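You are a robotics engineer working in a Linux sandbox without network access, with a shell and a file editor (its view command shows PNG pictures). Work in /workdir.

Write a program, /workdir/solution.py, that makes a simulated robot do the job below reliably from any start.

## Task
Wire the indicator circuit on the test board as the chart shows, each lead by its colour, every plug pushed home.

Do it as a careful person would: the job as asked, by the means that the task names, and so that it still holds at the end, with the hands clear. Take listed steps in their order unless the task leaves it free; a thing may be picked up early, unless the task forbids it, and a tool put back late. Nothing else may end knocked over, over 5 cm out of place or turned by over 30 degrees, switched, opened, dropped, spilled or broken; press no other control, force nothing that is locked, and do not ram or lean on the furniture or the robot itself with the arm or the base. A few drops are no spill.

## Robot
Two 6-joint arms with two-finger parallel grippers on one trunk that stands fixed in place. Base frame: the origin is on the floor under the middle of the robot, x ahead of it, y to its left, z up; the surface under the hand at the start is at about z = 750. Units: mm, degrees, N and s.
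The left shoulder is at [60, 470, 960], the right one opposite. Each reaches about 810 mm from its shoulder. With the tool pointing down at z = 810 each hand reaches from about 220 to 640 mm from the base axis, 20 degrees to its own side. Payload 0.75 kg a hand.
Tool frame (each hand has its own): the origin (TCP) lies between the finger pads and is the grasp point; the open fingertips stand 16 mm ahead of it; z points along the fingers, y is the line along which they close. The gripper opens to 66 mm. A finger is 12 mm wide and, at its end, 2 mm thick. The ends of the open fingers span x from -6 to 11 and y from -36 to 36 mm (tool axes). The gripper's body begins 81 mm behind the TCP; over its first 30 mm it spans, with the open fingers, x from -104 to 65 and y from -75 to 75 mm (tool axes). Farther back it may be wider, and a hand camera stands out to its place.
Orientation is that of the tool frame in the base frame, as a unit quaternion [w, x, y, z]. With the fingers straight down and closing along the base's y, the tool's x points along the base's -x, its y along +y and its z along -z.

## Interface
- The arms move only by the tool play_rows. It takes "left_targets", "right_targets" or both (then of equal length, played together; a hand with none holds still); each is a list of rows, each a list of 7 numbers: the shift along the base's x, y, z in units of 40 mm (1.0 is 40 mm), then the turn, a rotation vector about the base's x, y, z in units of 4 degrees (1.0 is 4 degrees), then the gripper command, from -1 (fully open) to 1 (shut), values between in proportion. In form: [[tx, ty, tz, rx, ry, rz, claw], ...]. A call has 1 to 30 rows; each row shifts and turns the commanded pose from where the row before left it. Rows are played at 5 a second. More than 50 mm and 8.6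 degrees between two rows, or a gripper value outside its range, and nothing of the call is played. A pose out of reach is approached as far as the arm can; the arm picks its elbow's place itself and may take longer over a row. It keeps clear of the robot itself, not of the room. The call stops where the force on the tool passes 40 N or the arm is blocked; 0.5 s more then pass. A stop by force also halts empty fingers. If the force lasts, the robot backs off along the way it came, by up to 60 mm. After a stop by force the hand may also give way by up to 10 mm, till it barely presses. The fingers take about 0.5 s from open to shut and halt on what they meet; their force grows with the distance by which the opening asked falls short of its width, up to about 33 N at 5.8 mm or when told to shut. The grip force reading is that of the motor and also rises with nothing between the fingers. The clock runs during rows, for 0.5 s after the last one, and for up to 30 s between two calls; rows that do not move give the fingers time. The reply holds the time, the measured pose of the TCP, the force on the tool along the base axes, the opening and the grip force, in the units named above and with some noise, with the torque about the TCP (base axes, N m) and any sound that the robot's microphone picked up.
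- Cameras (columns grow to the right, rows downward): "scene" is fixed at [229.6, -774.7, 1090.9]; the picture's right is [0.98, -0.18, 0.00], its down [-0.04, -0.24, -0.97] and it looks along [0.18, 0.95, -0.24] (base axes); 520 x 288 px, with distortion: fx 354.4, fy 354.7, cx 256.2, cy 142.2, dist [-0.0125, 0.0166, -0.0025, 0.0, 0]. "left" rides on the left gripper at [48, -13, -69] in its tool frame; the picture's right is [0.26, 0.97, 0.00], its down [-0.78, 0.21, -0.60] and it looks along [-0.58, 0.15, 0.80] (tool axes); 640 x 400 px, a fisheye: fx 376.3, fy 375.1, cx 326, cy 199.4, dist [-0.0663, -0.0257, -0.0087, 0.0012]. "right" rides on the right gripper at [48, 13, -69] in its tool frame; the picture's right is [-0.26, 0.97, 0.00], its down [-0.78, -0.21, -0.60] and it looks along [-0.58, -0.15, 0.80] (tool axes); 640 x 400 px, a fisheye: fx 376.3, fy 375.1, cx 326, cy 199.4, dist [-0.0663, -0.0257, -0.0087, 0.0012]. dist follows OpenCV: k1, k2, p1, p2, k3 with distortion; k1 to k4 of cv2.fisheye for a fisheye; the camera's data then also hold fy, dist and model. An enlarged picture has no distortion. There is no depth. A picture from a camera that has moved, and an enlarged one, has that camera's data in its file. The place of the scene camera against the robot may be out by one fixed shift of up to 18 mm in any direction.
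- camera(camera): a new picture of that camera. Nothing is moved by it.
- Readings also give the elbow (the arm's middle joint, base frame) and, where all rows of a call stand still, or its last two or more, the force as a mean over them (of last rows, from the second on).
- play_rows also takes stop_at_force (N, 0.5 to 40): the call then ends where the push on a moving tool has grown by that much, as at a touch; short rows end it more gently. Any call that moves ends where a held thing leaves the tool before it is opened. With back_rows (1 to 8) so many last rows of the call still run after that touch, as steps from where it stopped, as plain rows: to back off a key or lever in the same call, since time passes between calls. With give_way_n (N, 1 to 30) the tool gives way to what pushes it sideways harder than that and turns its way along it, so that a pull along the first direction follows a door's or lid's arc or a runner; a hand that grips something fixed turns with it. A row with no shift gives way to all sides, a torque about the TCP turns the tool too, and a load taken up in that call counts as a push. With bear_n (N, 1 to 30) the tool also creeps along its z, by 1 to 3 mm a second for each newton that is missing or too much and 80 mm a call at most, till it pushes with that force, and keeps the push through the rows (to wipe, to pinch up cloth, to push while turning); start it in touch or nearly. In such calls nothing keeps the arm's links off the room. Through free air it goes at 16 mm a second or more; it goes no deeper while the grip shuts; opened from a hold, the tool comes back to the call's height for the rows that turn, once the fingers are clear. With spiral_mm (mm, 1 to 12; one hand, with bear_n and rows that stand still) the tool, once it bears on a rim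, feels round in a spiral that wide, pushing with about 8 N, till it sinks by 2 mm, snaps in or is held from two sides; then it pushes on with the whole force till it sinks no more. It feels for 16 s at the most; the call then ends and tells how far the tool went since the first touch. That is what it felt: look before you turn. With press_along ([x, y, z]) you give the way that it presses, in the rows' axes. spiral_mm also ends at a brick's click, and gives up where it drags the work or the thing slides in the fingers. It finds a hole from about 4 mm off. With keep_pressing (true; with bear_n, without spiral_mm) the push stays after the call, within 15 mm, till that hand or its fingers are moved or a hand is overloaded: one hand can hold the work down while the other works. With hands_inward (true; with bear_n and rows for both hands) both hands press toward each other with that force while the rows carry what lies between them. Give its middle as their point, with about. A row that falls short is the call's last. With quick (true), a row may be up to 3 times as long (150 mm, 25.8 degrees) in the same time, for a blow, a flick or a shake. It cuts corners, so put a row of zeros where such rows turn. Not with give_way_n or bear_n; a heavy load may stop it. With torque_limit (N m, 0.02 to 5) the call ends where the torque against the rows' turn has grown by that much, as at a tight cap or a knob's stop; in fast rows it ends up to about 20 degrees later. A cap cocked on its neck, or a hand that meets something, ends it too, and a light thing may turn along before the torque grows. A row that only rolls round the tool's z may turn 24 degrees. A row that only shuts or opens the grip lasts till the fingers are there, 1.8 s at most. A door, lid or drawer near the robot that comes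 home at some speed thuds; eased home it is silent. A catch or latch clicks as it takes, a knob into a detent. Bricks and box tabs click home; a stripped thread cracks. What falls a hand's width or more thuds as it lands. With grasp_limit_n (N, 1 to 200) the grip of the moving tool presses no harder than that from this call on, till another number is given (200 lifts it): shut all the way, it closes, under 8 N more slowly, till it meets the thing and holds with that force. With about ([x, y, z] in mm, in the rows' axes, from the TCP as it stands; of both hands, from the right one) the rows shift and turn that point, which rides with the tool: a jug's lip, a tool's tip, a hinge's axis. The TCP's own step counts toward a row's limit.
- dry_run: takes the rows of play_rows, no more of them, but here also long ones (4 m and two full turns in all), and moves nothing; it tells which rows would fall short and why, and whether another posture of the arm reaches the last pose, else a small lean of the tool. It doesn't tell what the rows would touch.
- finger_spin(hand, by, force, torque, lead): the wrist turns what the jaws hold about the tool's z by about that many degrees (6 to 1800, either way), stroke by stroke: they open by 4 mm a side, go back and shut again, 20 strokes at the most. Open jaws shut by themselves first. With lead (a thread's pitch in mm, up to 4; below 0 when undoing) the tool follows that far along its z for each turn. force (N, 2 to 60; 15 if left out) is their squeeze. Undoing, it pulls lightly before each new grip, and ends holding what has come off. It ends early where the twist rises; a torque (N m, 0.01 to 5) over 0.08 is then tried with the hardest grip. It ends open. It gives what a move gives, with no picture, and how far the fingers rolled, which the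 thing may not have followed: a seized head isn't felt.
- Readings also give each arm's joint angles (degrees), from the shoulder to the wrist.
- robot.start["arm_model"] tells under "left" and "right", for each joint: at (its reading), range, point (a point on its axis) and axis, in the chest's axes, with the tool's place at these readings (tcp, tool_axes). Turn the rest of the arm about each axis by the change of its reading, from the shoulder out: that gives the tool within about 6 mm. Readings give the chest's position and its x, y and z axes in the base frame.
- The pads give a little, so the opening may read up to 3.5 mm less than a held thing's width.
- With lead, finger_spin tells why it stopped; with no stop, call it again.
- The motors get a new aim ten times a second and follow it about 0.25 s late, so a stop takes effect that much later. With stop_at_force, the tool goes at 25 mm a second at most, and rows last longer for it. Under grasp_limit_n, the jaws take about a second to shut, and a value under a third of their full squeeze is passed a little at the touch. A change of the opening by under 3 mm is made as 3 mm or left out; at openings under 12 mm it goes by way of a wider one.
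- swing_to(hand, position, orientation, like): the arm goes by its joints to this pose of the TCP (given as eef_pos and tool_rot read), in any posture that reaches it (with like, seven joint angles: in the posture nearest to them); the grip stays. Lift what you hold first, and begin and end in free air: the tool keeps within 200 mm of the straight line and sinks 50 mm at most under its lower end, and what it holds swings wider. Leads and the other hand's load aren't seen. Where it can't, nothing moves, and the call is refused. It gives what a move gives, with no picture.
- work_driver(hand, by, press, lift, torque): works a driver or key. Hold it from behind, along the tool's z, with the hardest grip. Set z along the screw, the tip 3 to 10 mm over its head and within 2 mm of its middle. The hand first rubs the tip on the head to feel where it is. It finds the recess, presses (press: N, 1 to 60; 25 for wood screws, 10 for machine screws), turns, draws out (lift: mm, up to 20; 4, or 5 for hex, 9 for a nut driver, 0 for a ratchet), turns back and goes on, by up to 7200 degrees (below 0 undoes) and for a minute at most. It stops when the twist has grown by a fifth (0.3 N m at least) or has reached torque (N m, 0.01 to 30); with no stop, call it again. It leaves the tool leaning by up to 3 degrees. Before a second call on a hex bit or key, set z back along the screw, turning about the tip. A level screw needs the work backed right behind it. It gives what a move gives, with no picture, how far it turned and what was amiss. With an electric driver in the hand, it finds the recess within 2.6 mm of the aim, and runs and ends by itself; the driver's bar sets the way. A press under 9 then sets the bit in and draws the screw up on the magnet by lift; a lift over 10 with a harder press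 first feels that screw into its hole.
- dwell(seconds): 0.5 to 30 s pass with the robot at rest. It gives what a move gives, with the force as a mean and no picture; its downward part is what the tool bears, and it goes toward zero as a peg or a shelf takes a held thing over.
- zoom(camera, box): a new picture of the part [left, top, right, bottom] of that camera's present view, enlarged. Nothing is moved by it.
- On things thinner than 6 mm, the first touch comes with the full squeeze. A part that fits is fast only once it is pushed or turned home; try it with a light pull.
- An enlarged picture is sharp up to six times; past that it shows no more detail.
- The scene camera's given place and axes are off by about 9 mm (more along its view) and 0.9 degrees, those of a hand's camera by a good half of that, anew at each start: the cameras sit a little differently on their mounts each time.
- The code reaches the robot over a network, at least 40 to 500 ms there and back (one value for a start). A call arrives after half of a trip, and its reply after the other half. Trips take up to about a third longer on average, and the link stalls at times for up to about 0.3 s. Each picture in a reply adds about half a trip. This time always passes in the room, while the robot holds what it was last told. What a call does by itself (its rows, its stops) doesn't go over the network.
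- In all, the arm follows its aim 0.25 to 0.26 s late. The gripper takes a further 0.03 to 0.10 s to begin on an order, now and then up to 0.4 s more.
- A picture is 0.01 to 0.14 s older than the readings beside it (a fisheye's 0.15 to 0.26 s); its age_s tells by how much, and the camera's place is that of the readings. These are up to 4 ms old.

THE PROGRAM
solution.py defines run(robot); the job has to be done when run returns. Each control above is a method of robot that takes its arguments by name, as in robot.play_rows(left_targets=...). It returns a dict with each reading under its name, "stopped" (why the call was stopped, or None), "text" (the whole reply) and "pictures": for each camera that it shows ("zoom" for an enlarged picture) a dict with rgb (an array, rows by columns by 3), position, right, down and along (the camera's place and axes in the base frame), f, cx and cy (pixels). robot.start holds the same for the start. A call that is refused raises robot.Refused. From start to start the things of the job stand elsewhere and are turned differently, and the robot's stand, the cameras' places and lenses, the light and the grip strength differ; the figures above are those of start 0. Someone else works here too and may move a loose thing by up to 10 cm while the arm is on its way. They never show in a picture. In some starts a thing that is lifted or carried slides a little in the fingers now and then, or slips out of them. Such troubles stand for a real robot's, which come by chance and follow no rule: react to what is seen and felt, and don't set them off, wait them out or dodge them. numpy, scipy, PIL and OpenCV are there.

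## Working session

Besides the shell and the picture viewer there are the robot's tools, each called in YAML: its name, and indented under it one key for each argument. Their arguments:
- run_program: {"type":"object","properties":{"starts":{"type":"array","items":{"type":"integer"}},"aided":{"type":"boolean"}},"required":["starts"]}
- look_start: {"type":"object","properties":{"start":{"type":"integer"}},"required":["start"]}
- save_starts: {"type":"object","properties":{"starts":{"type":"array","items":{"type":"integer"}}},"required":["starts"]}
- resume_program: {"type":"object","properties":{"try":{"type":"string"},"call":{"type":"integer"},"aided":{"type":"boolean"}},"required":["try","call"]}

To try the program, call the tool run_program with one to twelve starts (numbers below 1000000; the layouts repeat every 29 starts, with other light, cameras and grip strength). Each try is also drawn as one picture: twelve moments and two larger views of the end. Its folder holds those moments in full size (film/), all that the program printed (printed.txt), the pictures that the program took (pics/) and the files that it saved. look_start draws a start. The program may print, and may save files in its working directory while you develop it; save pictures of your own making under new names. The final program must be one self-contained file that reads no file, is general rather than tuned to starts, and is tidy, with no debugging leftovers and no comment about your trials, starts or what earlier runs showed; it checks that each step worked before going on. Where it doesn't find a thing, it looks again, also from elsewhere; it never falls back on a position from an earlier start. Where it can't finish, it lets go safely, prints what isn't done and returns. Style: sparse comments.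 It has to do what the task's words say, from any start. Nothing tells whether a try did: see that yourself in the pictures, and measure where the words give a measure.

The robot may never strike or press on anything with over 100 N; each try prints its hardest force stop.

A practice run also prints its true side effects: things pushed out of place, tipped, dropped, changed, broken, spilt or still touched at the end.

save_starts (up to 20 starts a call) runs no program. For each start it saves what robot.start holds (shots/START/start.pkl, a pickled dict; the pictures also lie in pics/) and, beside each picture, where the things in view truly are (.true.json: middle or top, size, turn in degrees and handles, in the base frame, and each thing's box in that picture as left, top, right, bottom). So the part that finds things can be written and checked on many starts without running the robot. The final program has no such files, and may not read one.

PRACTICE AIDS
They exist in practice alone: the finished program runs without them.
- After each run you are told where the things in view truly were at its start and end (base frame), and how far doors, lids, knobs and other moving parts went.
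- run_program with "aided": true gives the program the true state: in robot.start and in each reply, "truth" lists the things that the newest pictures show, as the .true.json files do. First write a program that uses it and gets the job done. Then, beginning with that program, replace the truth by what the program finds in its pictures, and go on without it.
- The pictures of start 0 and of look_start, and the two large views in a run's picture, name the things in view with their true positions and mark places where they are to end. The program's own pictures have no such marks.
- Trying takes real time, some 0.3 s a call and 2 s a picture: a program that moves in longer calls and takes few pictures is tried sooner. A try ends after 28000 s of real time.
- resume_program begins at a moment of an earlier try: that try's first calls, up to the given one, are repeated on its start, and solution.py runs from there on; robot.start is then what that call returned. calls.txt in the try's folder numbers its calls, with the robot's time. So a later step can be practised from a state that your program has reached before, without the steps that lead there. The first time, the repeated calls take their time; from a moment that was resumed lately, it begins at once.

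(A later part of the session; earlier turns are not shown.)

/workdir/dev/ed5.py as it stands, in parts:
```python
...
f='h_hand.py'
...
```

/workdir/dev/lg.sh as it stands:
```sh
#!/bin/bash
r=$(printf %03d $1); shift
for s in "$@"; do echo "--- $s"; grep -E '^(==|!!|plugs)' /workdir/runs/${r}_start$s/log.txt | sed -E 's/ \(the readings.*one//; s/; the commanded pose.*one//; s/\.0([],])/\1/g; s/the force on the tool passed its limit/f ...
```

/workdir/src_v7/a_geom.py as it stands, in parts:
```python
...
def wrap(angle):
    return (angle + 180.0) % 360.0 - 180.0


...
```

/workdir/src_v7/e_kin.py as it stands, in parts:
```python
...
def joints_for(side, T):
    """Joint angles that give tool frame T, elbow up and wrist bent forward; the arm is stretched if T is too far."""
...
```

```bash
cd /workdir && bash dev/lg.sh 44 119 127 144; grep -H '^mount' runs/044_start*/log.txt | cut -c1-170
```

```text
--- 119
== yellow [292. 293. 750.] 87 5 left 2.2 36
plugs yellow [([316, -102, 755], 177, 0.92)] ['b<g', 'b<r', 'g<r', 'r<b']
== yellow [ 316. -102.  755.] 177 6 right 1.1 90
== blue [ 430. -108.  752.] -80 2 left 0.1 139
== lift out blue left [342. 198. 756.] [ 341. -152.  756.] 1.6 160
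plugs red [([407, 277, 749], 88, 1.0), ([386, -73, 746], -97, 0.98)] ['g<b', 'g<r', 'r<b']
plugs blue [([339, -157, 758], -86, 1.0), ([372, 128, 755], 105, 1.0)] ['g<b', 'g<r', 'r<b']
== blue [372. 128. 755.] 105 2 left 1.1 203
!! blue stopped in row 3 (left hand): force at 40 N 219
plugs blue [([372, 131, 758], 103, 1.0), ([340, -157, 759], -88, 0.98)] ['g<b', 'g<r', 'r<b']
== blue [ 340. -157.  759.] -88 7 right 3.7 228
plugs blue [([404, 68, 757], 111, 1.0)] ['g<b', 'g<r', 'r<b']
== blue [404.  68. 757.] 111 2 left 3.6 280
== regrip blue [381.  38. 756.] 36 1.8 349
== regrip blue [421.  78. 756.] 36 0.1 369
!! blue stopped in row 3 (left hand): the held thing left the tool 386
plugs blue [([427, 71, 755], 77, 0.69)] ['g<b', 'g<r', 'r<b']
== blue [427.  71. 755.] 77 2 left 3.1 409
!! blue a blue plug is held too near its end 470
== put down blue left [342.  18. 756.] 133 5.9 472
plugs blue [([349, 17, 757], 122, 1.0)] ['g<b', 'g<r', 'r<b']
== blue [349.  17. 757.] 122 2 right 3.4 487
== red [407. 277. 749.] 88 0 left 1.1 538
!! red a red plug does not lie still 594
plugs red [([432, 265, 750], 117, 1.0), ([391, -76, 747], -126, 0.98)] ['g<b', 'g<r', 'r<b']
== red [391. -76. 747.] -126 4 left 3.2 605
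== regrip red [342. -62. 756.] -126 0.0 627
plugs red [([431, 265, 750], 117, 1.0)] ['g<b', 'g<r', 'r<b']
== red [431. 265. 750.] 117 0 left 2.5 679
!! red a red plug does not lie still 734
plugs red [([431, 265, 749], 118, 1.0)] ['g<b', 'g<r', 'r<b']
== red [431. 265. 749.] 118 0 left 7.5 741
!! red a red plug does not lie still 796
plugs red [([439, 272, 751], 116, 1.0)] ['g<b', 'g<r', 'r<b']
== red [439. 272. 751.] 116 0 left 12.5 803
!! red a red plug does not lie still 858
plugs green [([373, -207, 751], -96, 1.0), ([357, 140, 756], 101, 1.0)] ['g<b', 'g<r', 'r<b']
== green [ 373. -207.  751.] -96 3 right 0.7 867
== lift out green right [ 362. -202.  756.] [362. 148. 756.] 1.9 888
plugs green [([332, -122, 751], -130, 1.0), ([356, 152, 757], 72, 1.0)] ['r<b']
== green [356. 152. 757.] 72 1 left 0.8 912
!! green a green plug does not lie still 967
plugs green [([356, 152, 758], 69, 1.0), ([332, -123, 752], -131, 0.98)] ['r<b']
== green [ 332. -123.  752.] -131 3 right 1.5 976
plugs green [([365, 165, 754], 91, 1.0)] ['r<b']
== green [365. 165. 754.] 91 1 left 5.1 1024
!! green a green plug does not lie still 1079
plugs green [([370, 166, 752], 75, 1.0)] ['r<b']
== green [370. 166. 752.] 75 1 left 10.1 1085
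!! green a green plug does not lie still 1136
plugs green [([377, 163, 753], 66, 1.0)] ['r<b']
== unplug green 1142
== lift out green left [382. 218. 756.] [ 382. -132.  756.] 0.1 1170
plugs red [([441, 261, 750], 115, 1.0)] ['r<b']
== unplug red 1191
== lift out red right [ 342. -182.  756.] [342. 168. 756.] 2.1 1218
plugs green [([373, 124, 755], 140, 1.0), ([379, -114, 759], -159, 0.9)] ['r<g']
== green [373. 124. 755.] 140 1 left 9.0 1256
!! cap
!! Traceback (most recent call last):
--- 127
== red [ 453. -170.  745.] -92 4 right 9.1 50
plugs red [([458, 201, 755], 121, 1.0)] ['b<r']
== red [458. 201. 755.] 121 0 left 3.1 101
== regrip red [391. 173. 756.] 91 0.0 133
== regrip red [410. 133. 756.] 61 0.0 152
!! red stopped in row 3 (left hand): the held thing left the tool 166
plugs red [([406, 137, 749], 96, 1.0)] ['b<r']
== red [406. 137. 749.] 96 0 left 0.7 183
!! again 224
!! again 269
!! again 338
!! red a red plug would not go into its socket 340
== put down red left [373. 213. 756.] 123 3.9 344
plugs red [([376, 218, 751], 134, 1.0)] ['b<r']
== red [376. 218. 751.] 134 0 left 1.7 368
== blue [424. 241. 754.] 89 2 left 3.2 424
== regrip blue [434. 232. 756.] 89 0.0 451
!! lost command [ 0.   4.3 -0.9 -1.3 -1.3  2.2] [ 44.  55.  71. -31.  91. -38.] 464
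plugs blue [([418, -117, 755], -127, 1.0)] ['b<r']
== blue [ 418. -117.  755.] -127 7 right 3.6 495
== regrip blue [ 425. -148.  756.] -67 0.0 524
== regrip blue [ 385. -127.  756.] -67 0.0 544
== green [ 316. -190.  751.] -90 1 left 0.8 588
!! again 671
plugs green [([314, 206, 753], -179, 0.92)] ['b<r']
== green [314. 206. 753.] -179 3 left 0.7 711
!! lost command [ 0.   4.6 -0.6  0.8 -1.5 -2.8] [31. 42. 95. 25. 77. 26.] 725
!! green a green plug is not properly in the fingers 730
plugs green [([315, 206, 757], -179, 0.96)] ['b<r']
== green [315. 206. 757.] -179 3 left 5.1 736
!! lost command [-0.1  4.5 -0.3  1.2 -2.4 -2.3] [ 38.  34. 104.  13.  62.  28.] 751
!! green a green plug is not properly in the fingers 756
plugs green [([314, 206, 756], -179, 0.95)] ['b<r']
== green [314. 206. 756.] -179 3 left 10.1 762
!! lost command [ 0.2  4.6 -0.9  0.9 -1.9 -2.1] [33. 44. 91. 21. 82. 22.] 776
!! green a green plug is not properly in the fingers 781
plugs green [([314, 206, 756], -179, 0.97)] ['b<r']
== unplug green 787
== lift out green left [367. -67. 756.] [375. 283. 756.] 2.1 815
!! green stopped in row 13 (left hand): force at 40 N 817
== put down green left [ 326. -146.  756.] -88 4.3 820
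plugs yellow [([275, -132, 749], -91, 1.0), ([268, 224, 752], 92, 0.96)] ['b<r']
== yellow [268. 224. 752.] 92 5 left 1.6 843
!! yellow stopped in row 6 (left hand): force at 40 N 893
!! found standing 5
plugs yellow [([255, -137, 747], -157, 0.96)] ['b<r', 'g<y']
== yellow [ 255. -137.  747.] -157 6 right 0.1 914
plugs green [([306, 210, 752], 79, 1.0), ([296, -136, 752], -147, 1.0)] ['b<r', 'g<y']
== green [ 296. -136.  752.] -147 3 right 0.7 967
== lift out green right [ 344. -206.  756.] [352. 144. 756.] 2.5 992
plugs green [([315, -117, 753], -99, 1.0), ([404, -6, 754], -160, 0.95)] ['b<r']
== green [ 315. -117.  753.] -99 1 left 4.0 1024
== regrip green [ 306. -106.  756.] -99 0.0 1049
== regrip green [347. -86. 756.] -99 0.0 1068
plugs green [([412, 18, 753], 169, 1.0)] ['b<r']
== green [412.  18. 753.] 169 3 left 4.1 1113
== regrip green [329.  14. 756.] -146 0.0 1142
== regrip green [310.  75. 756.] -161 0.0 1166
!! inspect 5 yellow 7.1901019138013
!! yellow a yellow plug is not properly in the fingers 1264
== put down yellow right [ 303. -225.  756.] -158 3.0 1268
!! in recovery
plugs yellow [([454, -145, 749], -124, 0.83)] ['b<r']
== yellow [ 454. -145.  749.] -124 5 right 4.1 1294
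!! cap
!! Traceback (most recent call last):
--- 144
== red [441. 171. 747.] 81 0 left 2.1 45
!! again 98
!! again 151
!! again 196
!! red a red plug would not go into its socket 198
== put down red left [403. 199. 756.] 89 1.7 202
plugs red [([400, 208, 752], 132, 1.0), ([408, -134, 752], -108, 0.98)] ['b<r', 'y<b', 'y<r']
== red [ 408. -134.  752.] -108 4 right 5.4 235
== regrip red [ 380. -140.  756.] -63 0.7 259
plugs red [([416, 147, 758], 155, 0.98)] ['b<r', 'y<b', 'y<r']
== red [416. 147. 758.] 155 0 left 3.6 306
!! red a red plug is not properly in the fingers 329
== put down red left [403. 140. 756.] 115 2.6 331
plugs red [([403, 139, 757], 163, 0.99)] ['b<r', 'y<b', 'y<r']
== red [403. 139. 757.] 163 0 left 8.6 349
!! red a red plug is not properly in the fingers 371
== put down red left [302.  21. 756.] 149 3.9 373
plugs red [([417, 80, 754], -145, 0.94)] ['b<r', 'y<b', 'y<r']
== red [417.  80. 754.] -145 0 left 3.6 407
== regrip red [381. -20. 756.] -115 0.1 430
!! red a red plug is not properly in the fingers 451
== put down red left [422. 140. 756.] 111 7.3 453
== green [ 313. -224.  752.] -91 3 right 0.2 468
plugs green [([309, 125, 759], 142, 1.0)] ['b<r', 'y<b', 'y<r']
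== green [309. 125. 759.] 142 1 left 0.1 516
== blue [ 430. -274.  753.] -87 2 right 0.1 563
== lift out blue right [ 361. -179.  756.] [362. 171. 756.] 3.0 587
plugs blue [([345, -102, 754], -111, 1.0), ([379, 183, 763], 169, 1.0)] ['y<r']
== blue [ 345. -102.  754.] -111 7 right 4.3 612
== regrip blue [ 321. -139.  756.] -96 0.0 637
plugs blue [([399, -35, 761], 171, 1.0)] ['y<b', 'y<r']
== blue [399. -35. 761.] 171 2 right 3.6 685
== regrip blue [382. -80. 756.] 111 0.0 712
plugs yellow [([356, -270, 750], -103, 1.0), ([460, 73, 752], 76, 0.84)] ['y<b', 'y<r']
== yellow [ 356. -270.  750.] -103 5 right 0.1 754
== lift out yellow right [ 362. -239.  756.] [362. 111. 756.] 0.7 778
plugs yellow [([343, -166, 751], -145, 1.0), ([363, 118, 750], 55, 0.98)] []
== yellow [ 343. -166.  751.] -145 5 right 2.7 805
plugs yellow [([374, 82, 750], 86, 1.0)] []
== yellow [374.  82. 750.] 86 6 right 0.1 859
!! again 935
plugs red [([417, 141, 755], 156, 0.99)] []
== red [417. 141. 755.] 156 0 left 14.1 965
== regrip red [362.  61. 756.] -129 0.0 988
!! again 1052
!! red stopped in row 2 (left hand): force at 40 N 1054
!! in recovery
!! found standing 0
plugs red [] []
!! inspect 0 red 9.43440144139322
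runs/044_start116/log.txt:mount right [-0.1 -1.4  5. ] [[0.92, 1.0], [1.0, 1.0]]
runs/044_start116/log.txt:mount left [-9.7  1.9  8.9] [[0.97, 0.95], [0.99, 1.0]]
runs/044_start119/log.txt:mount right [ 1.8 -0.2  3.4] [[0.91, 0.97], [0.89, 0.95]]
runs/044_start119/log.txt:mount left [-3.2  1.   9.5] [[0.96, 0.96], [1.0, 1.0]]
runs/044_start122/log.txt:mount right [ 4.8 -0.  -2.6] [[0.91, 0.98], [1.0, 0.98]]
runs/044_start122/log.txt:mount left [1.2 1.8 0.6] [[0.97, 1.0], [1.0, 0.97]]
runs/044_start125/log.txt:mount right [-2.4 -1.7 -9. ] [[0.97, 1.0], [1.0, 0.96]]
runs/044_start125/log.txt:mount left [-0.5 -0.4  2.1] [[0.99, 1.0], [1.0, 1.0]]
runs/044_start127/log.txt:mount right [ 4.6 -6.6 -0. ] [[1.0, 0.99], [1.0, 1.0]]
runs/044_start127/log.txt:mount left [ 3.   2.9 -4.7] [[1.0, 1.0], [0.98, 1.0]]
runs/044_start128/log.txt:mount right [3.7 0.9 2.1] [[0.98, 1.0], [1.0, 1.0]]
runs/044_start128/log.txt:mount left [ 0.9 -0.9 -2.3] [[0.99, 1.0], [1.0, 1.0]]
runs/044_start129/log.txt:mount right [ 0.8 -0.5 -5.6] [[0.94, 1.0], [0.99, 1.0]]
runs/044_start129/log.txt:mount left [-2.   1.6  3. ] [[1.0, 0.98], [1.0, 0.96]]
runs/044_start139/log.txt:mount right [ 0.9 -2.6  3.7] [[0.98, 0.97], [0.98, 1.0]]
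runs/044_start139/log.txt:mount left [-1.1 -1.   4.5] [[1.0, 1.0], [0.98, 1.0]]
runs/044_start140/log.txt:mount right [ 3.  -1.3  5.8] [[0.99, 0.93], [0.97, 0.88]]
runs/044_start140/log.txt:mount left [ 1.5 -1.2 -1.7] [[0.89, 1.0], [0.84, 1.0]]
runs/044_start141/log.txt:mount right [-0.1  2.3 -4.1] [[0.98, 1.0], [1.0, 0.96]]
runs/044_start141/log.txt:mount left [-2.6  2.2 -1.5] [[0.99, 1.0], [1.0, 0.97]]
runs/044_start143/log.txt:mount right [ 2.9  1.5 -2.8] [[1.0, 1.0], [0.99, 1.0]]
runs/044_start143/log.txt:mount left [-2.4 -3.5  3.6] [[0.98, 0.96], [0.95, 1.0]]
runs/044_start144/log.txt:mount right [-0.3  2.9  3.1] [[0.96, 1.0], [1.0, 0.98]]
runs/044_start144/log.txt:mount left [-1.3 -7.8 -4.8] [[1.0, 1.0], [0.94, 1.0]]
```

```bash
cd /workdir && awk '/^== red \[407/,/does not lie still/' runs/044_start119/log.txt | cut -c1-200 | head -40; echo; awk '/^== green \[356/,/does not lie still/' runs/044_start119/log.txt | cut -c1-200 | head -30; echo; awk '/^== blue \[372/,/stopped in row/' runs/044_start119/log.txt | cut -c1-200; grep 'parked left' runs/044_start119/log.txt | head -20
```

```text
== red [407. 277. 749.] 88 0 left 1.1 538
   parked right False [-0.3  0.2  1.2 -0.4 -1.  -0.7]
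seen 133 [430.65 267.11 755.75] [-0.45  0.89  0.01] 1.0 None
close 134 [430.8  266.41 756.56] [-0.44  0.9  -0.01] 1.0
close 135 [430.49 266.59 756.59] [-0.44  0.9  -0.01] 1.0
close 136 [430.56 266.42 757.05] [-0.45  0.89  0.1 ] 0.9
close 137 [429.97 267.04 757.26] [-0.45  0.88  0.12] 0.88
close 138 [430.38 266.44 757.17] [-0.45  0.89  0.11] 0.9
close 139 [430.51 266.57 757.1 ] [-0.45  0.88  0.11] 0.9
close 140 [430.61 266.68 757.01] [-0.45  0.89  0.1 ] 0.9
close 141 [430.57 266.38 757.08] [-0.45  0.89  0.11] 0.9
close 142 [430.46 266.29 757.3 ] [-0.45  0.89  0.11] 0.9
close 143 [430.39 266.51 756.85] [-0.45  0.88  0.11] 0.9
close 144 [430.65 266.41 756.98] [-0.45  0.89  0.1 ] 0.9
close 145 [430.54 266.41 756.52] [-0.44  0.9  -0.01] 1.0
close 146 [430.48 266.02 756.4 ] [-0.44  0.9  -0.  ] 0.92
!! red a red plug does not lie still 594

== green [356. 152. 757.] 72 1 left 0.8 912
seen 220 [355.2  152.98 758.3 ] [ 0.27  0.96 -0.11] 0.97 None
close 221 [355.52 152.99 759.1 ] [ 0.28  0.92 -0.29] 1.0
close 222 [355.09 152.72 759.8 ] [ 0.28  0.9  -0.33] 1.0
close 223 [354.99 152.6  760.25] [ 0.28  0.9  -0.34] 1.0
close 224 [355.01 152.68 760.03] [ 0.28  0.9  -0.33] 1.0
close 225 [354.74 152.54 759.67] [ 0.3   0.9  -0.33] 1.0
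close 226 [355.19 152.87 759.89] [ 0.3   0.9  -0.33] 1.0
close 227 [354.74 152.65 759.88] [ 0.3   0.9  -0.33] 1.0
close 228 [354.88 152.86 759.72] [ 0.31  0.89 -0.33] 0.99
close 229 [354.73 152.82 760.02] [ 0.31  0.89 -0.33] 1.0
close 230 [354.93 152.93 759.68] [ 0.31  0.89 -0.33] 1.0
close 231 [354.9  152.49 759.61] [ 0.32  0.89 -0.33] 1.0
close 232 [354.85 153.   759.95] [ 0.32  0.89 -0.33] 0.99
close 233 [354.87 152.55 759.62] [ 0.32  0.89 -0.33] 1.0
!! green a green plug does not lie still 967

== blue [372. 128. 755.] 105 2 left 1.1 203
seen 59 [370.74 128.04 756.76] [-0.27  0.96  0.05] 1.0 None
close 60 [371.15 127.7  757.33] [-0.25  0.97 -0.02] 1.0
close 61 [371.13 127.86 757.22] [-0.25  0.97 -0.02] 0.98
close 62 [371.76 128.17 757.17] [-0.25  0.97 -0.01] 0.98
grasp Grasp(cost=0.591715976331361, lean=38, skew=-10)
!! blue stopped in row 3 (left hand): the force on the tool passed its limit at 40 N (the readings are from after the stop); the commanded pose is now the measured one 219
   parked left False [ 0.2  0.6  0.3 -0.1 -0.6  0.2]
   parked left False [-0.   0.6  0.5 -0.3 -0.7  0.1]
   parked left False [ 0.1  0.9  0.1 -0.3 -0.5  0.1]
   parked left False [ 0.1  0.7  0.1 -0.3 -0.4 -0.2]
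   parked left False [ 0.8  0.8 -0.2 -0.3 -0.6  0.6]
   parked left True [-1.6 -0.8  1.5  1.3 -1.1 -1.8]
   parked left False [ 0.9  1.  -0.2 -0.5 -0.6  0.3]
   parked left True [-1.7 -1.6  2.6  1.1 -2.6 -2.1]
   parked left False [ 1.   1.   0.1 -0.4 -0.5  0.1]
   parked left False [ 1.3  1.   0.3 -0.7 -0.8 -0. ]
   parked left False [ 0.9  1.   0.1 -0.5 -0.7  0.1]
   parked left False [ 1.4  0.9 -0.2 -0.6 -0.4  0.4]
   parked left False [ 1.7  1.   0.  -0.4 -0.4  0.3]
   parked left False [ 1.6  1.  -0.2 -0.5 -0.4  0.5]
   parked left False [ 1.8  1.1  0.1 -0.7 -0.5  0.5]
   parked left False [ 1.2  0.8  0.2 -0.6 -0.5  0.4]
   parked left False [ 1.5  0.9  0.  -0.8 -0.4  0.3]
   parked left False [ 1.2  0.7  0.2 -0.4 -0.1  0.5]
   parked left False [ 1.5  1.  -0.2 -0.6 -0.2  0.8]
   parked left False [ 2.1  0.6  0.4 -0.8 -0.7  0.6]
```

```bash
cd /workdir && sed -n 1,12p runs/044_start119/calls.txt | cut -c1-260; sed -n 540,575p runs/044_start119/calls.txt | cut -c1-260; ls runs/044_start119 | head; cat dev/v.py
```

```text
1 5.2 s play_rows
2 9.0 s play_rows
3 15.2 s play_rows
4 16.6 s play_rows
5 16.7 s camera
6 18.4 s play_rows
7 18.5 s camera
8 23.0 s play_rows
9 23.1 s camera
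10 29.9 s play_rows
11 35.7 s play_rows
12 37.1 s play_rows
540 967.5 s play_rows
541 972.9 s play_rows
542 973.0 s camera
543 974.7 s play_rows
544 976.5 s play_rows
545 976.6 s zoom
546 978.4 s play_rows
547 979.6 s play_rows
548 979.7 s zoom
549 981.3 s play_rows
550 982.5 s play_rows
551 983.7 s play_rows
552 984.9 s play_rows
553 986.1 s play_rows
554 986.2 s zoom
555 987.7 s play_rows
556 987.8 s zoom
557 989.5 s play_rows
558 990.7 s play_rows
559 991.8 s play_rows
560 993.0 s play_rows
561 994.2 s play_rows
562 994.3 s zoom
563 996.1 s play_rows
564 996.2 s zoom
565 998.0 s play_rows
566 999.1 s play_rows
567 1000.4 s play_rows
568 1001.6 s play_rows
569 1002.8 s play_rows
570 1002.9 s zoom
571 1004.5 s play_rows
572 1004.5 s zoom
573 1006.2 s play_rows
574 1007.4 s play_rows
575 1008.6 s play_rows
cal.pkl
calls.txt
ctx.pkl
film
film.png
log.txt
pics
printed.txt
solution.py
v001.pkl
# v.py RUN n1 n2 ... : montage of saved views (gamma lifted)
from util import *
run=rundir(sys.argv[1]); ims=[]
args=sys.argv[2:]; cols=3
if args[0].startswith('c'): cols=int(args[0][1:]); args=args[1:]
for n in args:
    d=loadpic(f'{run}/v{int(n):03d}.pkl'); im=big(np.uint8((d['rgb']/255.)**.7*255))
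    if im.shape[0]>400: im=cv2.resize(im,None,fx=400/im.shape[0],fy=400/im.shape[0],interpolation=cv2.INTER_AREA)
    cv2.putText(im,n,(4,18),0,.6,(0,255,255),2); ims.append(im)
cv2.imwrite('/workdir/view/a.png',mont(ims,cols))
```

```bash
cd /workdir && for d in runs/044_start* ; do for a in left right; do echo -n "${d#runs/044_} $a: "; grep "parked $a" $d/log.txt | sed -E 's/.*(True|False) \[ *([-0-9.]+).*/\1\2/; s/False//; s/True/*/' | tr '\n' ' '; echo; done; done
```

```text
start116 left: 0. 0. -0. -0.2 0.2 -0.1 0. 0.3 
start116 right: 0.1 -0. 0. 0.2 0.7 0.2 0.6 0.6 
start119 left: 0.2 -0. 0.1 0.1 0.8 *-1.6 0.9 *-1.7 1. 1.3 0.9 1.4 1.7 1.6 1.8 1.2 1.5 1.2 1.5 2.1 1.6 -0.2 
start119 right: 0.1 0. -0.1 0.1 -0.1 0.1 0.2 0.1 0. -0.3 0. 0.2 0.2 0.1 -0.4 -0.4 -0.5 0.1 
start122 left: 0.1 -0.1 0. 0.9 0.3 0.6 0.7 0.3 0.1 0.2 
start122 right: -0.1 0.2 0. -0.1 -0.1 -0.2 0.1 -0.1 -0.3 -0.3 
start125 left: 0.5 0.5 0.2 1.1 0.2 0.8 0.4 0.7 
start125 right: 0.1 -0.2 -0.2 -0.1 0.5 0. 0.3 0.3 
start127 left: 0.1 -0.1 0.1 -0.2 0.1 0.3 *-1.8 -0.9 -0.7 -0.3 -0.8 -0.6 *-3.4 *-0.8 -0.2 0.1 -0.3 -0.3 
start127 right: 0.1 0. 0.4 0.3 0.3 0.4 0.5 0.4 0.4 0.5 0.6 0.8 0.3 *-3.1 0.6 
start128 left: 0.1 0.1 -0. -0.5 -0. 0.3 0.2 -0.1 0.4 0. 0.4 
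start128 right: -0.1 -0.1 0. 0.1 0. 0. 0.1 0.8 0.7 0.3 0.2 
start129 left: 0.3 0.3 0.4 0.6 0.3 0.6 0.5 0.6 
start129 right: 0.3 -0. 0. 0.3 0.1 -0.1 -0.2 -0.3 
start139 left: 0.1 0.3 -0.1 0.8 0.3 0.4 0. -0.1 -0. 0.1 
start139 right: -0.3 -0.1 0.2 0. 0.2 0.6 0.4 -0.3 0. -0.3 -0. 
start140 left: 0.5 0.6 0.4 0.5 0.9 
start140 right: 0.1 -0.3 -0.3 -0.2 -0.2 
start141 left: 0.5 0.5 0.3 0.8 0.5 0.1 0.6 0.4 0.6 
start141 right: -0.2 -0.5 -0.3 -0. -0.4 -0.1 -0.4 -0.2 -0.3 
start143 left: -0.2 0. -0.1 0.2 0.2 -0.2 -0. 0.2 
start143 right: 0.3 -0.2 -0.2 0.1 0.1 -0.4 -0.1 
start144 left: 0.4 0.6 0.7 -0.3 -0.6 0.2 -0.6 -0.9 -0.4 -0.4 -0.7 -0.4 *-0.7 -0.5 -0.3 -0.5 -0.3 -0.1 
start144 right: -0.6 -0.5 -0.1 0.2 0.6 -0.1 0.3 0.6 1.1 -0.1 -0.7 -0.3 -0.2 -0.5 
```

```bash
cd /workdir && awk '/^== red \[406/,/would not go/' runs/044_start127/log.txt | cut -c1-190 | head -90
```

```text
== red [406. 137. 749.] 96 0 left 0.7 183
seen 48 [406.85 137.37 753.82] [-0.11  0.99  0.03] 0.98 None
close 49 [406.2  136.39 756.85] [-0.11  0.99 -0.01] 1.0
close 50 [405.89 137.09 757.1 ] [-0.12  0.99  0.  ] 1.0
close 51 [406.08 136.23 757.34] [-0.11  0.99 -0.02] 0.98
grasp Grasp(cost=0.591715976331361, lean=38, skew=-10)
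touch [13.1 12.5 11.8 10.   8.5  6.8  5.7  5.7  5.9] [-4.5, 5.2, 10.5]
down [3.45 2.64 1.83]
held 52 11.0 [-1.1 -3.1 32.1] 0.97 209
54 c213 tip [-80.7  12.3  17.2] mid [-79.6  11.8] load [ 1.8  0.2 14. ] 58.1 0.92 428/481 None
   free [-1.2 -1.7 25.6] 0.83 kept [-1.2 -2.8 31.9] 0.75
56 c216 tip [-2.5 -1.   9.5] mid [-2.4 -0.6] load [ 1.8  0.5 13.9] 58.1 0.75 223/281 None
   dab [1.5 3.  2.9] [2.3 3.  0.5] [2.6 3.  0.4]
   read gap 14.3
   free [-0.2  1.6 33.9] 0.57 kept [-1.2 -2.8 31.9] 0.34
58 c224 tip [3.6 2.6 0.2] mid [4.5 3.7] load [ 1.8  0.6 13.9] 58.1 0.34 232/283 None
!! again 224
60 c229 tip [ 1.2 -4.1 57.5] mid [-0.1 -3.8] load [ 2.7  0.2 12.3] 54.8 0.8 None None
   free [-1.1 -2.3 32.3] 0.72 kept [-1.2 -0.9 35.1] 0.53
62 c232 tip [ 1.5  1.2 13.9] mid [2.7 1.1] load [ 2.   0.4 13.4] 57.7 0.72 173/243 None
   free [-1.1 -2.3 32.5] 0.65 kept [-1.1 -2.3 32.3] 0.63
64 c235 tip [0.6 2.2 9.5] mid [0.7 2. ] load [ 2.   0.4 13.4] 57.7 0.63 208/263 None
   dab [1.8 2.9 3.2] [1.8 2.8 0.4] [2.1 2.9 0.3]
   read gap 14.2
   free [-1.  -1.1 28.8] 0.8 kept [-0.8 -2.3 32.3] 0.74
66 c243 tip [2.1 2.6 0.6] mid [3.3 3.7] load [ 1.8  0.4 13.2] 57.7 0.74 233/281 None
   farther 1.7
   dab [2.3 2.9 3.7] [2.9 4.  0.5] [3.3 4.2 0.4]
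   dab [2.4 2.8 2.6] [1.8 1.2 0.3] [2.2 1.4 0.4]
   dab [1.2 0.3 3.1] [ 0.2  0.6 -0.1] [ 0.7  0.3 -0.2]
   dab [0.4 0.2 2.5] [0.1 0.4 0.4] [0.1 0.1 0.3]
   read gap 13.5
   free [-1.2 -1.5 28.6] 0.76 kept [-1.  -3.3 32.3] 0.62
68 c269 tip [ 0.5  1.5 -0.1] mid [6.4 6.3] load [ 1.4  0.1 14.2] 57.7 0.62 195/251 None
!! again 269
70 c274 tip [-63.3  21.5  17.3] mid [-62.7  22.2] load [ 1.7  0.2 13.9] 58.0 0.98 409/483 None
   free [-1.1 -2.7 32.1] 0.76 kept [-1.1 -2.8 32. ] 0.76
72 c277 tip [-2.3 -2.5  8.3] mid [-2.5 -2.5] load [ 1.7  0.2 13.9] 58.0 0.76 285/326 None
   dab [1.3 3.9 2.2] [2.7 2.6 0.4] [3.7 2.7 0.6]
   read gap 14.4
   free [-1.1 -1.1 26.1] 0.82 kept [-0.8 -2.8 31.9] 0.74
74 c285 tip [3.2 1.8 0.5] mid [3.4 2.6] load [ 1.5  0.2 13.7] 58.1 0.74 260/315 None
   farther 1.7
   dab [2.5 4.7 3. ] [ 2.4  4.3 -0. ] [ 2.9  4.3 -0. ]
   dab [1.2 1.9 2.8] [1.5 1.6 3.3] [2.2 3.5 4.8]
   dab [1.3 0.9 5.5] [ 2.1 -1.6  7.8] [ 0.4 -1.1  5.6] [-1.5 -0.1  4.1] [-5.3  2.4 -0.2] [-5.7  2.6 -0.2]
   dab [3.3 0.7 9.7] [1.  0.1 4.1] [0.1 0.2 2.8] [-1.8  1.1  1. ] [-2.7  1.7  0. ] [-2.9  1.8  0.2]
   read gap 13.7
   free [-1.2 -1.5 28.9] 0.82 kept [-0.9 -3.8 31.9] 0.59
76 c317 tip [-1.7  3.7  0.2] mid [3.8 6.8] load [ 1.   0.1 14.6] 58.1 0.59 232/295 None
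   dab [2.5 0.5 8.4] [ 1.5 -0.8  6.2] [0.4 0.3 5. ] [-1.8  0.3  2.9] [-4.1  1.6  0.2] [-4.8  2.4 -0.3]
   dab [1.6 1.4 7. ] [ 2.2 -1.1  7.3] [ 2.1 -1.4  7.3]
   dab [1.5 0.1 8.8] [ 1.1 -1.4  6.7] [ 0.9 -1.3  6.4]
!! again 338
!! red a red plug would not go into its socket 340
```

```bash
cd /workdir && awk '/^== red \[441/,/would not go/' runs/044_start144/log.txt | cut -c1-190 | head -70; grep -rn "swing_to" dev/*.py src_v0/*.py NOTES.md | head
```

```text
== red [441. 171. 747.] 81 0 left 2.1 45
seen 17 [440.87 175.32 756.02] [ 0.16  0.99 -0.04] 1.0 None
close 18 [440.29 174.73 757.73] [ 0.16  0.99 -0.01] 0.94
close 19 [440.39 174.14 759.04] [ 0.15  0.99 -0.02] 0.88
close 20 [440.17 174.74 757.98] [ 0.16  0.99 -0.  ] 1.0
grasp Grasp(cost=0.0, lean=38, skew=0)
touch [11.7  9.7  8.4  6.9  6.7  5.7  5.6] [1.1, -0.9, 5.3]
down [2.72 2.5  1.59]
held 21 11.3 [ 0.3  0.4 32. ] 0.51 69
23 c73 tip [-74.8   4.4  19.5] mid [-74.6   4.2] load [ 2.2  0.  10.8] 58.2 0.52 420/532 None
   free [ 0.3  1.1 31.4] 0.47 kept [ 0.   0.1 31.5] 0.53
25 c76 tip [ 1.   0.8 11.8] mid [1. 1.] load [ 2.3  0.2 10.8] 58.5 0.53 180/239 None
   dab [0.5 1.2 2.5] [1.6 0.4 0.7] [1.8 0.3 0.6]
   read gap 14.4
   free [ 0.   0.  31.7] 0.54 kept [-0.   0.1 31.5] 0.54
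27 c84 tip [2.3 0.  0.6] mid [3.  0.8] load [ 2.4  0.1 10.8] 58.5 0.54 221/293 None
   farther 1.8
   dab [0.6 1.3 1.5] [ 0.3  0.8 -0.5] [-0.4  0.3 -2. ] [-0.2  0.1 -4. ] [-0.3 -0.1 -6.4]
   press [0. 0.] 14 gap 4.1 [-0.4  0.6] [0.1 0.7 0.3] [6.4, -6.4, 14.4] 
   press [0. 0.] 14 gap -0.1 [-1.   0.7] [-0.1  1.1  0.4] [6.8, -7.3, 14.8] 
   press [0. 0.] 14 gap -0.2 [-1.   0.7] [-0.5  0.8  0.5] [4.5, -5.1, 19.0] 
   read gap -0.2
   free [ 0.2 -0.1 35.9] 0.58 kept [-0.8 -0.9 31.5] 0.37
29 c97 tip [ -2.7   0.2 -14.3] mid [-2.4  0.6] load [ 2.6  0.3 12.1] 58.5 0.37 209/297 None
!! again 98
31 c111 tip [-1.1 -2.7 57.6] mid [-0.3 -3.3] load [ 2.3  0.1 10.1] 60.6 0.48 None None
   free [ 0.3  0.5 29.4] 0.49 kept [ 0.4  0.7 29.4] 0.49
33 c114 tip [ 1.6 -0.4 17.9] mid [ 1.5 -0.2] load [ 2.3  0.  10.1] 60.6 0.49 128/169 None
   free [ 0.4  0.9 29.5] 0.46 kept [ 0.3  0.7 29.4] 0.45
35 c117 tip [1.2 1.  8. ] mid [1.1 1.1] load [ 2.4  0.1 10.1] 60.6 0.45 200/259 None
   dab [2.2 2.9 1.6] [2.6 2.5 1. ] [2.8 2.6 1. ]
   read gap 14.8
   free [ 0.1 -0.1 29.2] 0.49 kept [-0.   0.7 29.4] 0.43
37 c125 tip [2.6 2.1 0.6] mid [4.4 3.4] load [ 2.7 -0.1 10.3] 60.6 0.43 210/279 None
   farther 1.6
   dab [2.2 2.3 2.6] [2.7 2.3 0.3] [3.2 2.2 0.1]
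   dab [0.9 2.4 1.8] [2.1 2.2 0.7] [2.8 2.  0.4]
   dab [1.4 3.1 1.5] [1.8 1.9 0.9] [2.5 1.4 0.8]
   dab [1.  2.8 1.8] [1.6 1.5 1.2] [1.8 1.6 1.1]
   read gap 13.9
   free [-0.2 -0.2 30.4] 0.56 kept [-0.2 -0.2 29.4] 0.55
39 c151 tip [3.2 3.3 0.3] mid [11.9  8.7] load [ 2.4  0.1 11.2] 60.6 0.55 174/208 None
!! again 151
41 c156 tip [-56.   28.3  22. ] mid [-56.4  28. ] load [ 2.   0.1 10.8] 60.5 0.52 466/605 None
   free [ 0.4  0.9 29.3] 0.44 kept [ 0.2 -0.  29.3] 0.45
43 c159 tip [ 0.5 -1.2  8.6] mid [ 0.5 -1.2] load [ 2.1  0.2 10.8] 60.7 0.45 345/459 None
   dab [3.  4.2 2.9] [3.8 4.  0.1] [5.  5.3 0.2]
   read gap 14.0
   free [ 0.2 -0.4 31.8] 0.46 kept [ 0.  -0.  29.3] 0.48
45 c167 tip [4.  4.9 0.1] mid [5.9 6.5] load [ 2.3  0.2 10.9] 60.7 0.48 343/491 None
   farther 0.4
   dab [3.1 3.3 3.6] [3.5 3.6 0.4] [4.7 4.3 0.2]
   dab [1.3 2.  2.5] [1.6 2.3 0.3] [1.8 2.3 0.4]
   dab [1.2 2.8 2.7] [ 0.2 -1.4  1.5] [-0.6 -0.5 -0.6] [-0.3 -0.5 -0.8] [ 0.3 -0.8 -1.4] [ 0.4 -0.9 -2.5]
   dab [0.4 2.2 2.2] [0.5 1.2 0.9] [0.2 1.6 0.5]
   read gap 13.9
   free [ 0.1 -0.5 33.6] 0.47 kept [-0.2 -0.3 29.3] 0.54
47 c196 tip [1.5 3.  0.1] mid [7.3 6.7] load [ 2.3  0.2 11.2] 60.7 0.54 280/400 None
!! again 196
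!! red a red plug would not go into its socket 198
```

```bash
cd /workdir && cat dev/util.py | head -40; cat > dev/t31.py <<'EOF'
import sys,pickle,glob; sys.path.insert(0,'src')
from e_kin import *
np.set_printoptions(precision=2,suppress=True,linewidth=200)
for run in sorted(glob.glob('runs/044_start*')):
    ctx=pickle.load(open(run+'/ctx.pkl','rb'))
    last={}
    for c in sorted(ctx): last[ctx[c]['n']+1]=c
    rows={'left':[],'right':[]}
    for n,c in last.items():
        try: d=pickle.load(open(f'{run}/v{n:03d}.pkl','rb'))
        except FileNotFoundError: continue
        a=[a for a in ctx[c]['arms'] if a['name']==d['arm']][0]
        s=wrap(joints_for(a['side'],a['command'])-joints_for(a['side'],d['read']))
        rows[d['arm']].append((c,s[0],a['drift'][0],a['load'] is not None))
    for k,r in rows.items():
        r=np.array(r,float); out=[]
        for part in np.array_split(r,4):
            p,m=part[part[:,2]>0.9,1],part[part[:,2]<-0.9,1]
            out.append('%4d: %+.2f(%.2f) %+.2f(%.2f)'%(part[0,0],np.median(p) if len(p) else 9,p.std() if len(p) else 0,np.median(m) if len(m) else 9,m.std() if len(m) else 0))
        print(run[-3:],k[0],' | '.join(out))
EOF
python3 dev/t31.py
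```

```text
import sys, json, glob, pickle, os
sys.path.insert(0,'/workdir/src'); sys.path.insert(0,'/workdir/dev')
import numpy as np, cv2
np.set_printoptions(precision=2, suppress=True, linewidth=170)
from mont import mont
def loadpic(path):
    if path.endswith('.pkl'):
        d=pickle.load(open(path,'rb'))
        if d['rgb'].ndim<3: d['rgb']=cv2.imdecode(d['rgb'],1)
        return d
    d=json.load(open(path[:-4]+'.json')); d['rgb']=cv2.imread(path)[:,:,::-1].copy(); return d
def draw(im,px,col=(0,255,0),s=1):
    for p in np.asarray(px).reshape(-1,2):
        if np.all(np.abs(p)<5000): cv2.circle(im,tuple(np.int32(np.round(((p+.5)*s-.5)*16))),12,col,-1,cv2.LINE_AA,4)
def big(rgb,s=1): return cv2.resize(np.ascontiguousarray(rgb[:,:,::-1]),None,fx=s,fy=s,interpolation=cv2.INTER_CUBIC)
def tool_of(st,h):
    from a_geom import frame, Rotation
    q=st[h+'_tool_rot']; return frame(Rotation.from_quat([*q[1:],q[0]]).as_matrix(),st[h+'_eef_pos'])
def true_plugs(things):
    if isinstance(things,dict): things=things['things']
    return [(t['name'].split()[0],np.array(t['centre'],float),t['tilt']) for t in things if 'plug' in t['name']]
def saved(run,n):
    from c_board import View, finger_mask
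    d=loadpic(rundir(run)+f'/v{n:03d}.pkl'); v=View(d); v.pose=d['pose']@d['mount']; v.hidden=finger_mask(v,d['mount'],d['width']); v.d=d
    from a_geom import frame, rot_z
    v.board=frame(rot_z(d['state'][3]),d['state'][:3]); return v

def rundir(run):
    if '/' in run: a,b=run.split('/'); return f'/workdir/runs/{int(a):03d}_start{b}'
    return sorted(glob.glob(f'/workdir/runs/{int(run):03d}*'))[0]
116 l   12: +0.36(0.30) -0.09(0.30) |   61: +0.66(0.56) +0.07(0.20) |  243: +0.68(0.23) +0.12(0.05) |  353: +0.52(0.22) -0.14(0.07)
116 r    4: -0.21(0.42) -0.16(0.29) |  132: +0.65(0.30) +0.33(0.08) |  270: -0.14(0.35) +0.09(0.17) |  415: +0.56(0.19) +0.19(0.43)
119 l   12: +0.16(0.45) -0.06(0.44) |  411: +0.83(0.37) +0.40(0.45) |  711: +1.25(0.30) +0.69(0.55) |  966: +1.26(0.36) +0.40(0.40)
119 r    4: +0.15(0.37) -0.14(0.42) |  190: -0.47(0.50) -0.11(0.56) |  397: -0.23(0.43) +0.05(0.57) |  979: +0.35(0.44) -0.15(0.41)
122 l   12: +0.48(0.17) +0.01(0.53) |  119: +0.04(0.30) -0.20(0.45) |  329: +0.30(0.36) +0.00(0.47) |  485: +0.47(0.13) -0.09(0.11)
122 r    4: +0.17(0.36) -0.13(0.33) |   89: +0.18(0.23) -0.13(0.49) |  224: +0.05(0.32) -0.57(0.45) |  407: +0.18(0.21) -0.16(0.16)
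125 l   12: +0.40(0.48) -0.08(0.07) |  193: +9.00(0.00) +0.06(0.06) |  237: +0.45(0.45) +0.05(0.00) |  313: +0.51(0.21) -0.05(0.08)
125 r    4: +0.10(0.33) -0.34(0.35) |   87: +0.83(0.29) +0.11(0.23) |  251: +0.26(0.17) -0.06(0.23) |  405: +0.79(0.36) +0.20(0.15)
127 l   12: +0.31(0.48) +0.17(0.49) |  283: +0.47(0.28) -0.04(0.52) |  664: +0.24(0.55) -0.37(0.33) |  871: +0.19(0.17) -0.20(0.14)
127 r    4: -0.10(0.41) +0.03(0.49) |  177: +0.14(0.57) +0.12(0.63) |  911: +0.26(0.66) -0.67(0.71) | 1023: +0.48(0.55) -0.05(0.39)
128 l   12: +0.30(0.03) -0.18(0.37) |   74: +0.56(0.22) -0.07(0.42) |  237: +0.69(0.09) +0.18(0.12) |  332: +0.53(0.35) +0.09(0.08)
128 r    4: -0.11(0.40) -0.10(0.37) |  142: +0.69(0.36) +0.13(0.30) |  300: +0.42(0.44) -0.21(0.42) |  474: +0.39(0.39) -0.04(0.32)
129 l   12: +0.24(0.25) +0.02(0.34) |   71: +0.44(0.11) -0.04(0.33) |  283: +0.64(0.39) +0.03(0.09) |  415: +0.67(0.24) +0.06(0.00)
129 r    4: -0.03(0.28) -0.37(0.19) |  182: +0.47(0.19) -0.02(0.14) |  313: +0.38(0.14) +0.12(0.16) |  518: -0.11(0.19) -0.44(0.28)
139 l   12: +0.14(0.24) -0.24(0.52) |   78: -0.18(0.00) +0.19(0.48) |  305: +0.79(0.44) +9.00(0.00) |  393: +0.56(0.21) -0.04(0.05)
139 r    4: -0.05(0.23) -0.61(0.48) |  124: +0.67(0.20) +0.19(0.49) |  217: +0.48(0.34) +0.26(0.23) |  436: +0.22(0.30) -0.06(0.27)
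140 l   13: +0.22(0.02) +9.00(0.00) |   17: +0.29(0.00) +0.03(0.00) |  545: +9.00(0.00) -0.06(0.00) |  548: +0.45(0.00) +9.00(0.00)
140 r    4: -0.27(0.24) -0.24(0.46) |  124: +0.21(0.30) -0.03(0.34) |  282: +0.09(0.20) -0.21(0.26) |  425: +0.26(0.26) -0.16(0.39)
141 l   12: +0.23(0.01) -0.10(0.35) |   97: +9.00(0.00) +0.17(0.45) |  162: +0.45(0.37) +0.22(0.00) |  392: +0.47(0.23) +0.14(0.03)
141 r    4: +0.07(0.43) -0.20(0.36) |  201: +0.11(0.26) -0.14(0.27) |  305: +0.25(0.24) +0.04(0.19) |  494: +0.09(0.18) -0.40(0.15)
143 l   12: +0.37(0.37) -0.34(0.46) |  121: +0.64(0.54) +0.08(0.08) |  254: +0.38(0.42) -0.28(0.28) |  487: +0.64(0.25) +0.17(0.54)
143 r    4: -0.33(0.28) -0.70(0.33) |  282: +0.89(0.05) +9.00(0.00) |  349: +0.50(0.34) +0.10(0.21) |  393: +0.22(0.18) -0.25(0.13)
144 l   13: +0.23(0.34) +0.13(0.38) |  157: +0.14(0.10) -0.17(0.38) |  414: +0.13(0.17) -0.39(0.05) | 1007: +0.01(0.11) -0.50(0.13)
144 r    4: +0.02(0.45) -0.26(0.41) |  472: +0.68(0.28) +0.21(0.37) |  689: +0.36(0.31) +0.12(0.47) |  858: +0.47(0.31) -0.27(0.23)
```

```bash
cd /workdir && cat > dev/t32.py <<'EOF'
import sys,pickle,glob; sys.path.insert(0,'src')
from e_kin import *
np.set_printoptions(precision=2,suppress=True,linewidth=200)
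run,name,a,b=sys.argv[1],sys.argv[2],int(sys.argv[3]),int(sys.argv[4])
r,s=run.split('/'); run=f'runs/{int(r):03d}_start{s}'
ctx=pickle.load(open(run+'/ctx.pkl','rb')); last={}
for c in sorted(ctx): last[ctx[c]['n']+1]=c
pic={c:n for n,c in last.items()}
for c in sorted(ctx):
    if not a<=c<=b: continue
    A=[x for x in ctx[c]['arms'] if x['name']==name][0]; q=joints_for(A['side'],A['command']); t=''
    if c in pic:
        d=pickle.load(open(f'{run}/v{pic[c]:03d}.pkl','rb')); m=joints_for(A['side'],d['read']); t=f'pic {pic[c]} meas {m} sag {wrap(q-m)}'
    print(c,q,A['drift'].round(1)[[0,1,2]],A['push'].round(0)[2],t)
EOF
python3 dev/t32.py 44/144 left 112 151; cd dev; python3 v.py 44/144 21 25 29 37 39 47
```

```text
112 [  47.96   38.63   99.28 -105.3    36.36  135.04] [-1.  1.  1.] 0.0 pic 32 meas [  47.65   37.35  100.44 -106.94   34.83  135.72] sag [ 0.32  1.28 -1.16  1.63  1.53 -0.69]
115 [  48.24   39.71   99.22 -106.     36.78  136.13] [0.1 1.  0.9] 0.0 pic 34 meas [  47.67   38.63  100.45 -108.33   35.4   137.57] sag [ 0.58  1.07 -1.23  2.33  1.37 -1.44]
118 [  47.67   40.15   98.84 -106.56   36.33  136.87] [-0.  1. -0.] 0.0 
119 [  47.27   38.7    98.91 -106.34   35.03  136.46] [ 0. -1.  0.] 0.0 
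120 [  46.89   38.24   98.83 -105.64   33.54  135.59] [ 0. -1.  0.] 0.0 
121 [  46.4    37.74   98.8  -104.95   32.06  134.88] [ 0. -1.  0.] 0.0 
122 [  46.19   39.38   98.98 -105.5    31.18  135.92] [0. 1. 0.] -2.0 
123 [  45.8    39.71   99.11 -104.59   30.76  135.59] [0. 1. 0.] -5.0 pic 36 meas [  45.73   38.23  100.14 -107.35   29.93  137.36] sag [ 0.06  1.47 -1.03  2.76  0.83 -1.76]
126 [  45.73   38.35   98.53 -102.38   29.57  133.24] [0. 1. 0.] 0.0 
127 [  45.32   36.99   98.42 -101.26   28.21  131.78] [ 0. -1.  0.] 0.0 
128 [  45.05   36.63   98.39 -100.7    27.22  131.3 ] [ 0. -1. -0.] 0.0 
129 [  44.77   36.34   98.28 -100.15   26.27  130.71] [-0. -1. -0.] 0.0 
130 [  44.41   38.04   98.42 -100.52   25.23  131.45] [ 0.  1. -0.] -2.0 
131 [  44.02   38.5    98.68 -100.74   25.02  132.15] [0. 1. 0.] -5.0 
132 [  43.89   37.54   98.11 -100.46   24.32  131.68] [0. 1. 0.] 0.0 
133 [ 43.72  36.36  97.92 -99.04  23.71 130.47] [-0. -1.  0.] 0.0 
134 [ 43.52  36.07  97.81 -97.76  23.02 129.41] [ 0. -1.  0.] 0.0 
135 [ 43.36  35.84  97.8  -97.1   22.36 128.75] [ 0. -1.  0.] 0.0 
136 [ 42.93  37.59  97.96 -98.33  21.43 130.37] [0. 1. 0.] -2.0 
137 [ 42.65  37.97  98.27 -98.35  21.38 130.77] [0. 1. 0.] -5.0 
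138 [ 42.46  36.5   97.71 -93.22  19.33 125.86] [0. 1. 0.] 0.0 
139 [ 41.94  35.26  97.3  -89.18  17.94 122.13] [ 0. -1.  0.] 0.0 
140 [ 41.54  35.01  97.3  -88.25  16.98 121.46] [ 0. -1.  0.] 0.0 
141 [ 41.21  34.79  97.28 -87.28  16.14 120.66] [ 0. -1.  0.] 0.0 
142 [ 41.01  36.58  97.47 -89.05  15.42 122.73] [ 0.  1. -0.] -2.0 
143 [ 40.76  36.93  97.69 -88.46  15.34 122.27] [ 0.  1. -0.] -5.0 
144 [ 40.68  36.18  97.07 -86.7   15.25 120.48] [ 0.  1. -0.] 0.0 
145 [ 40.26  35.03  96.55 -80.96  14.24 115.39] [ 0. -1.  0.] 0.0 
146 [ 39.87  34.75  96.51 -77.93  13.38 112.55] [ 0. -1. -0.] 0.0 
147 [ 39.68  34.58  96.43 -75.87  12.95 110.67] [ 0. -1.  0.] 0.0 
148 [ 39.51  36.41  96.69 -78.59  12.33 113.92] [-0.  1. -0.] -2.0 
149 [ 39.29  36.72  97.   -78.76  12.27 114.03] [0. 1. 0.] -5.0 pic 38 meas [ 39.12  35.27  97.88 -79.77  10.78 114.56] sag [ 0.17  1.45 -0.89  1.01  1.49 -0.53]
```

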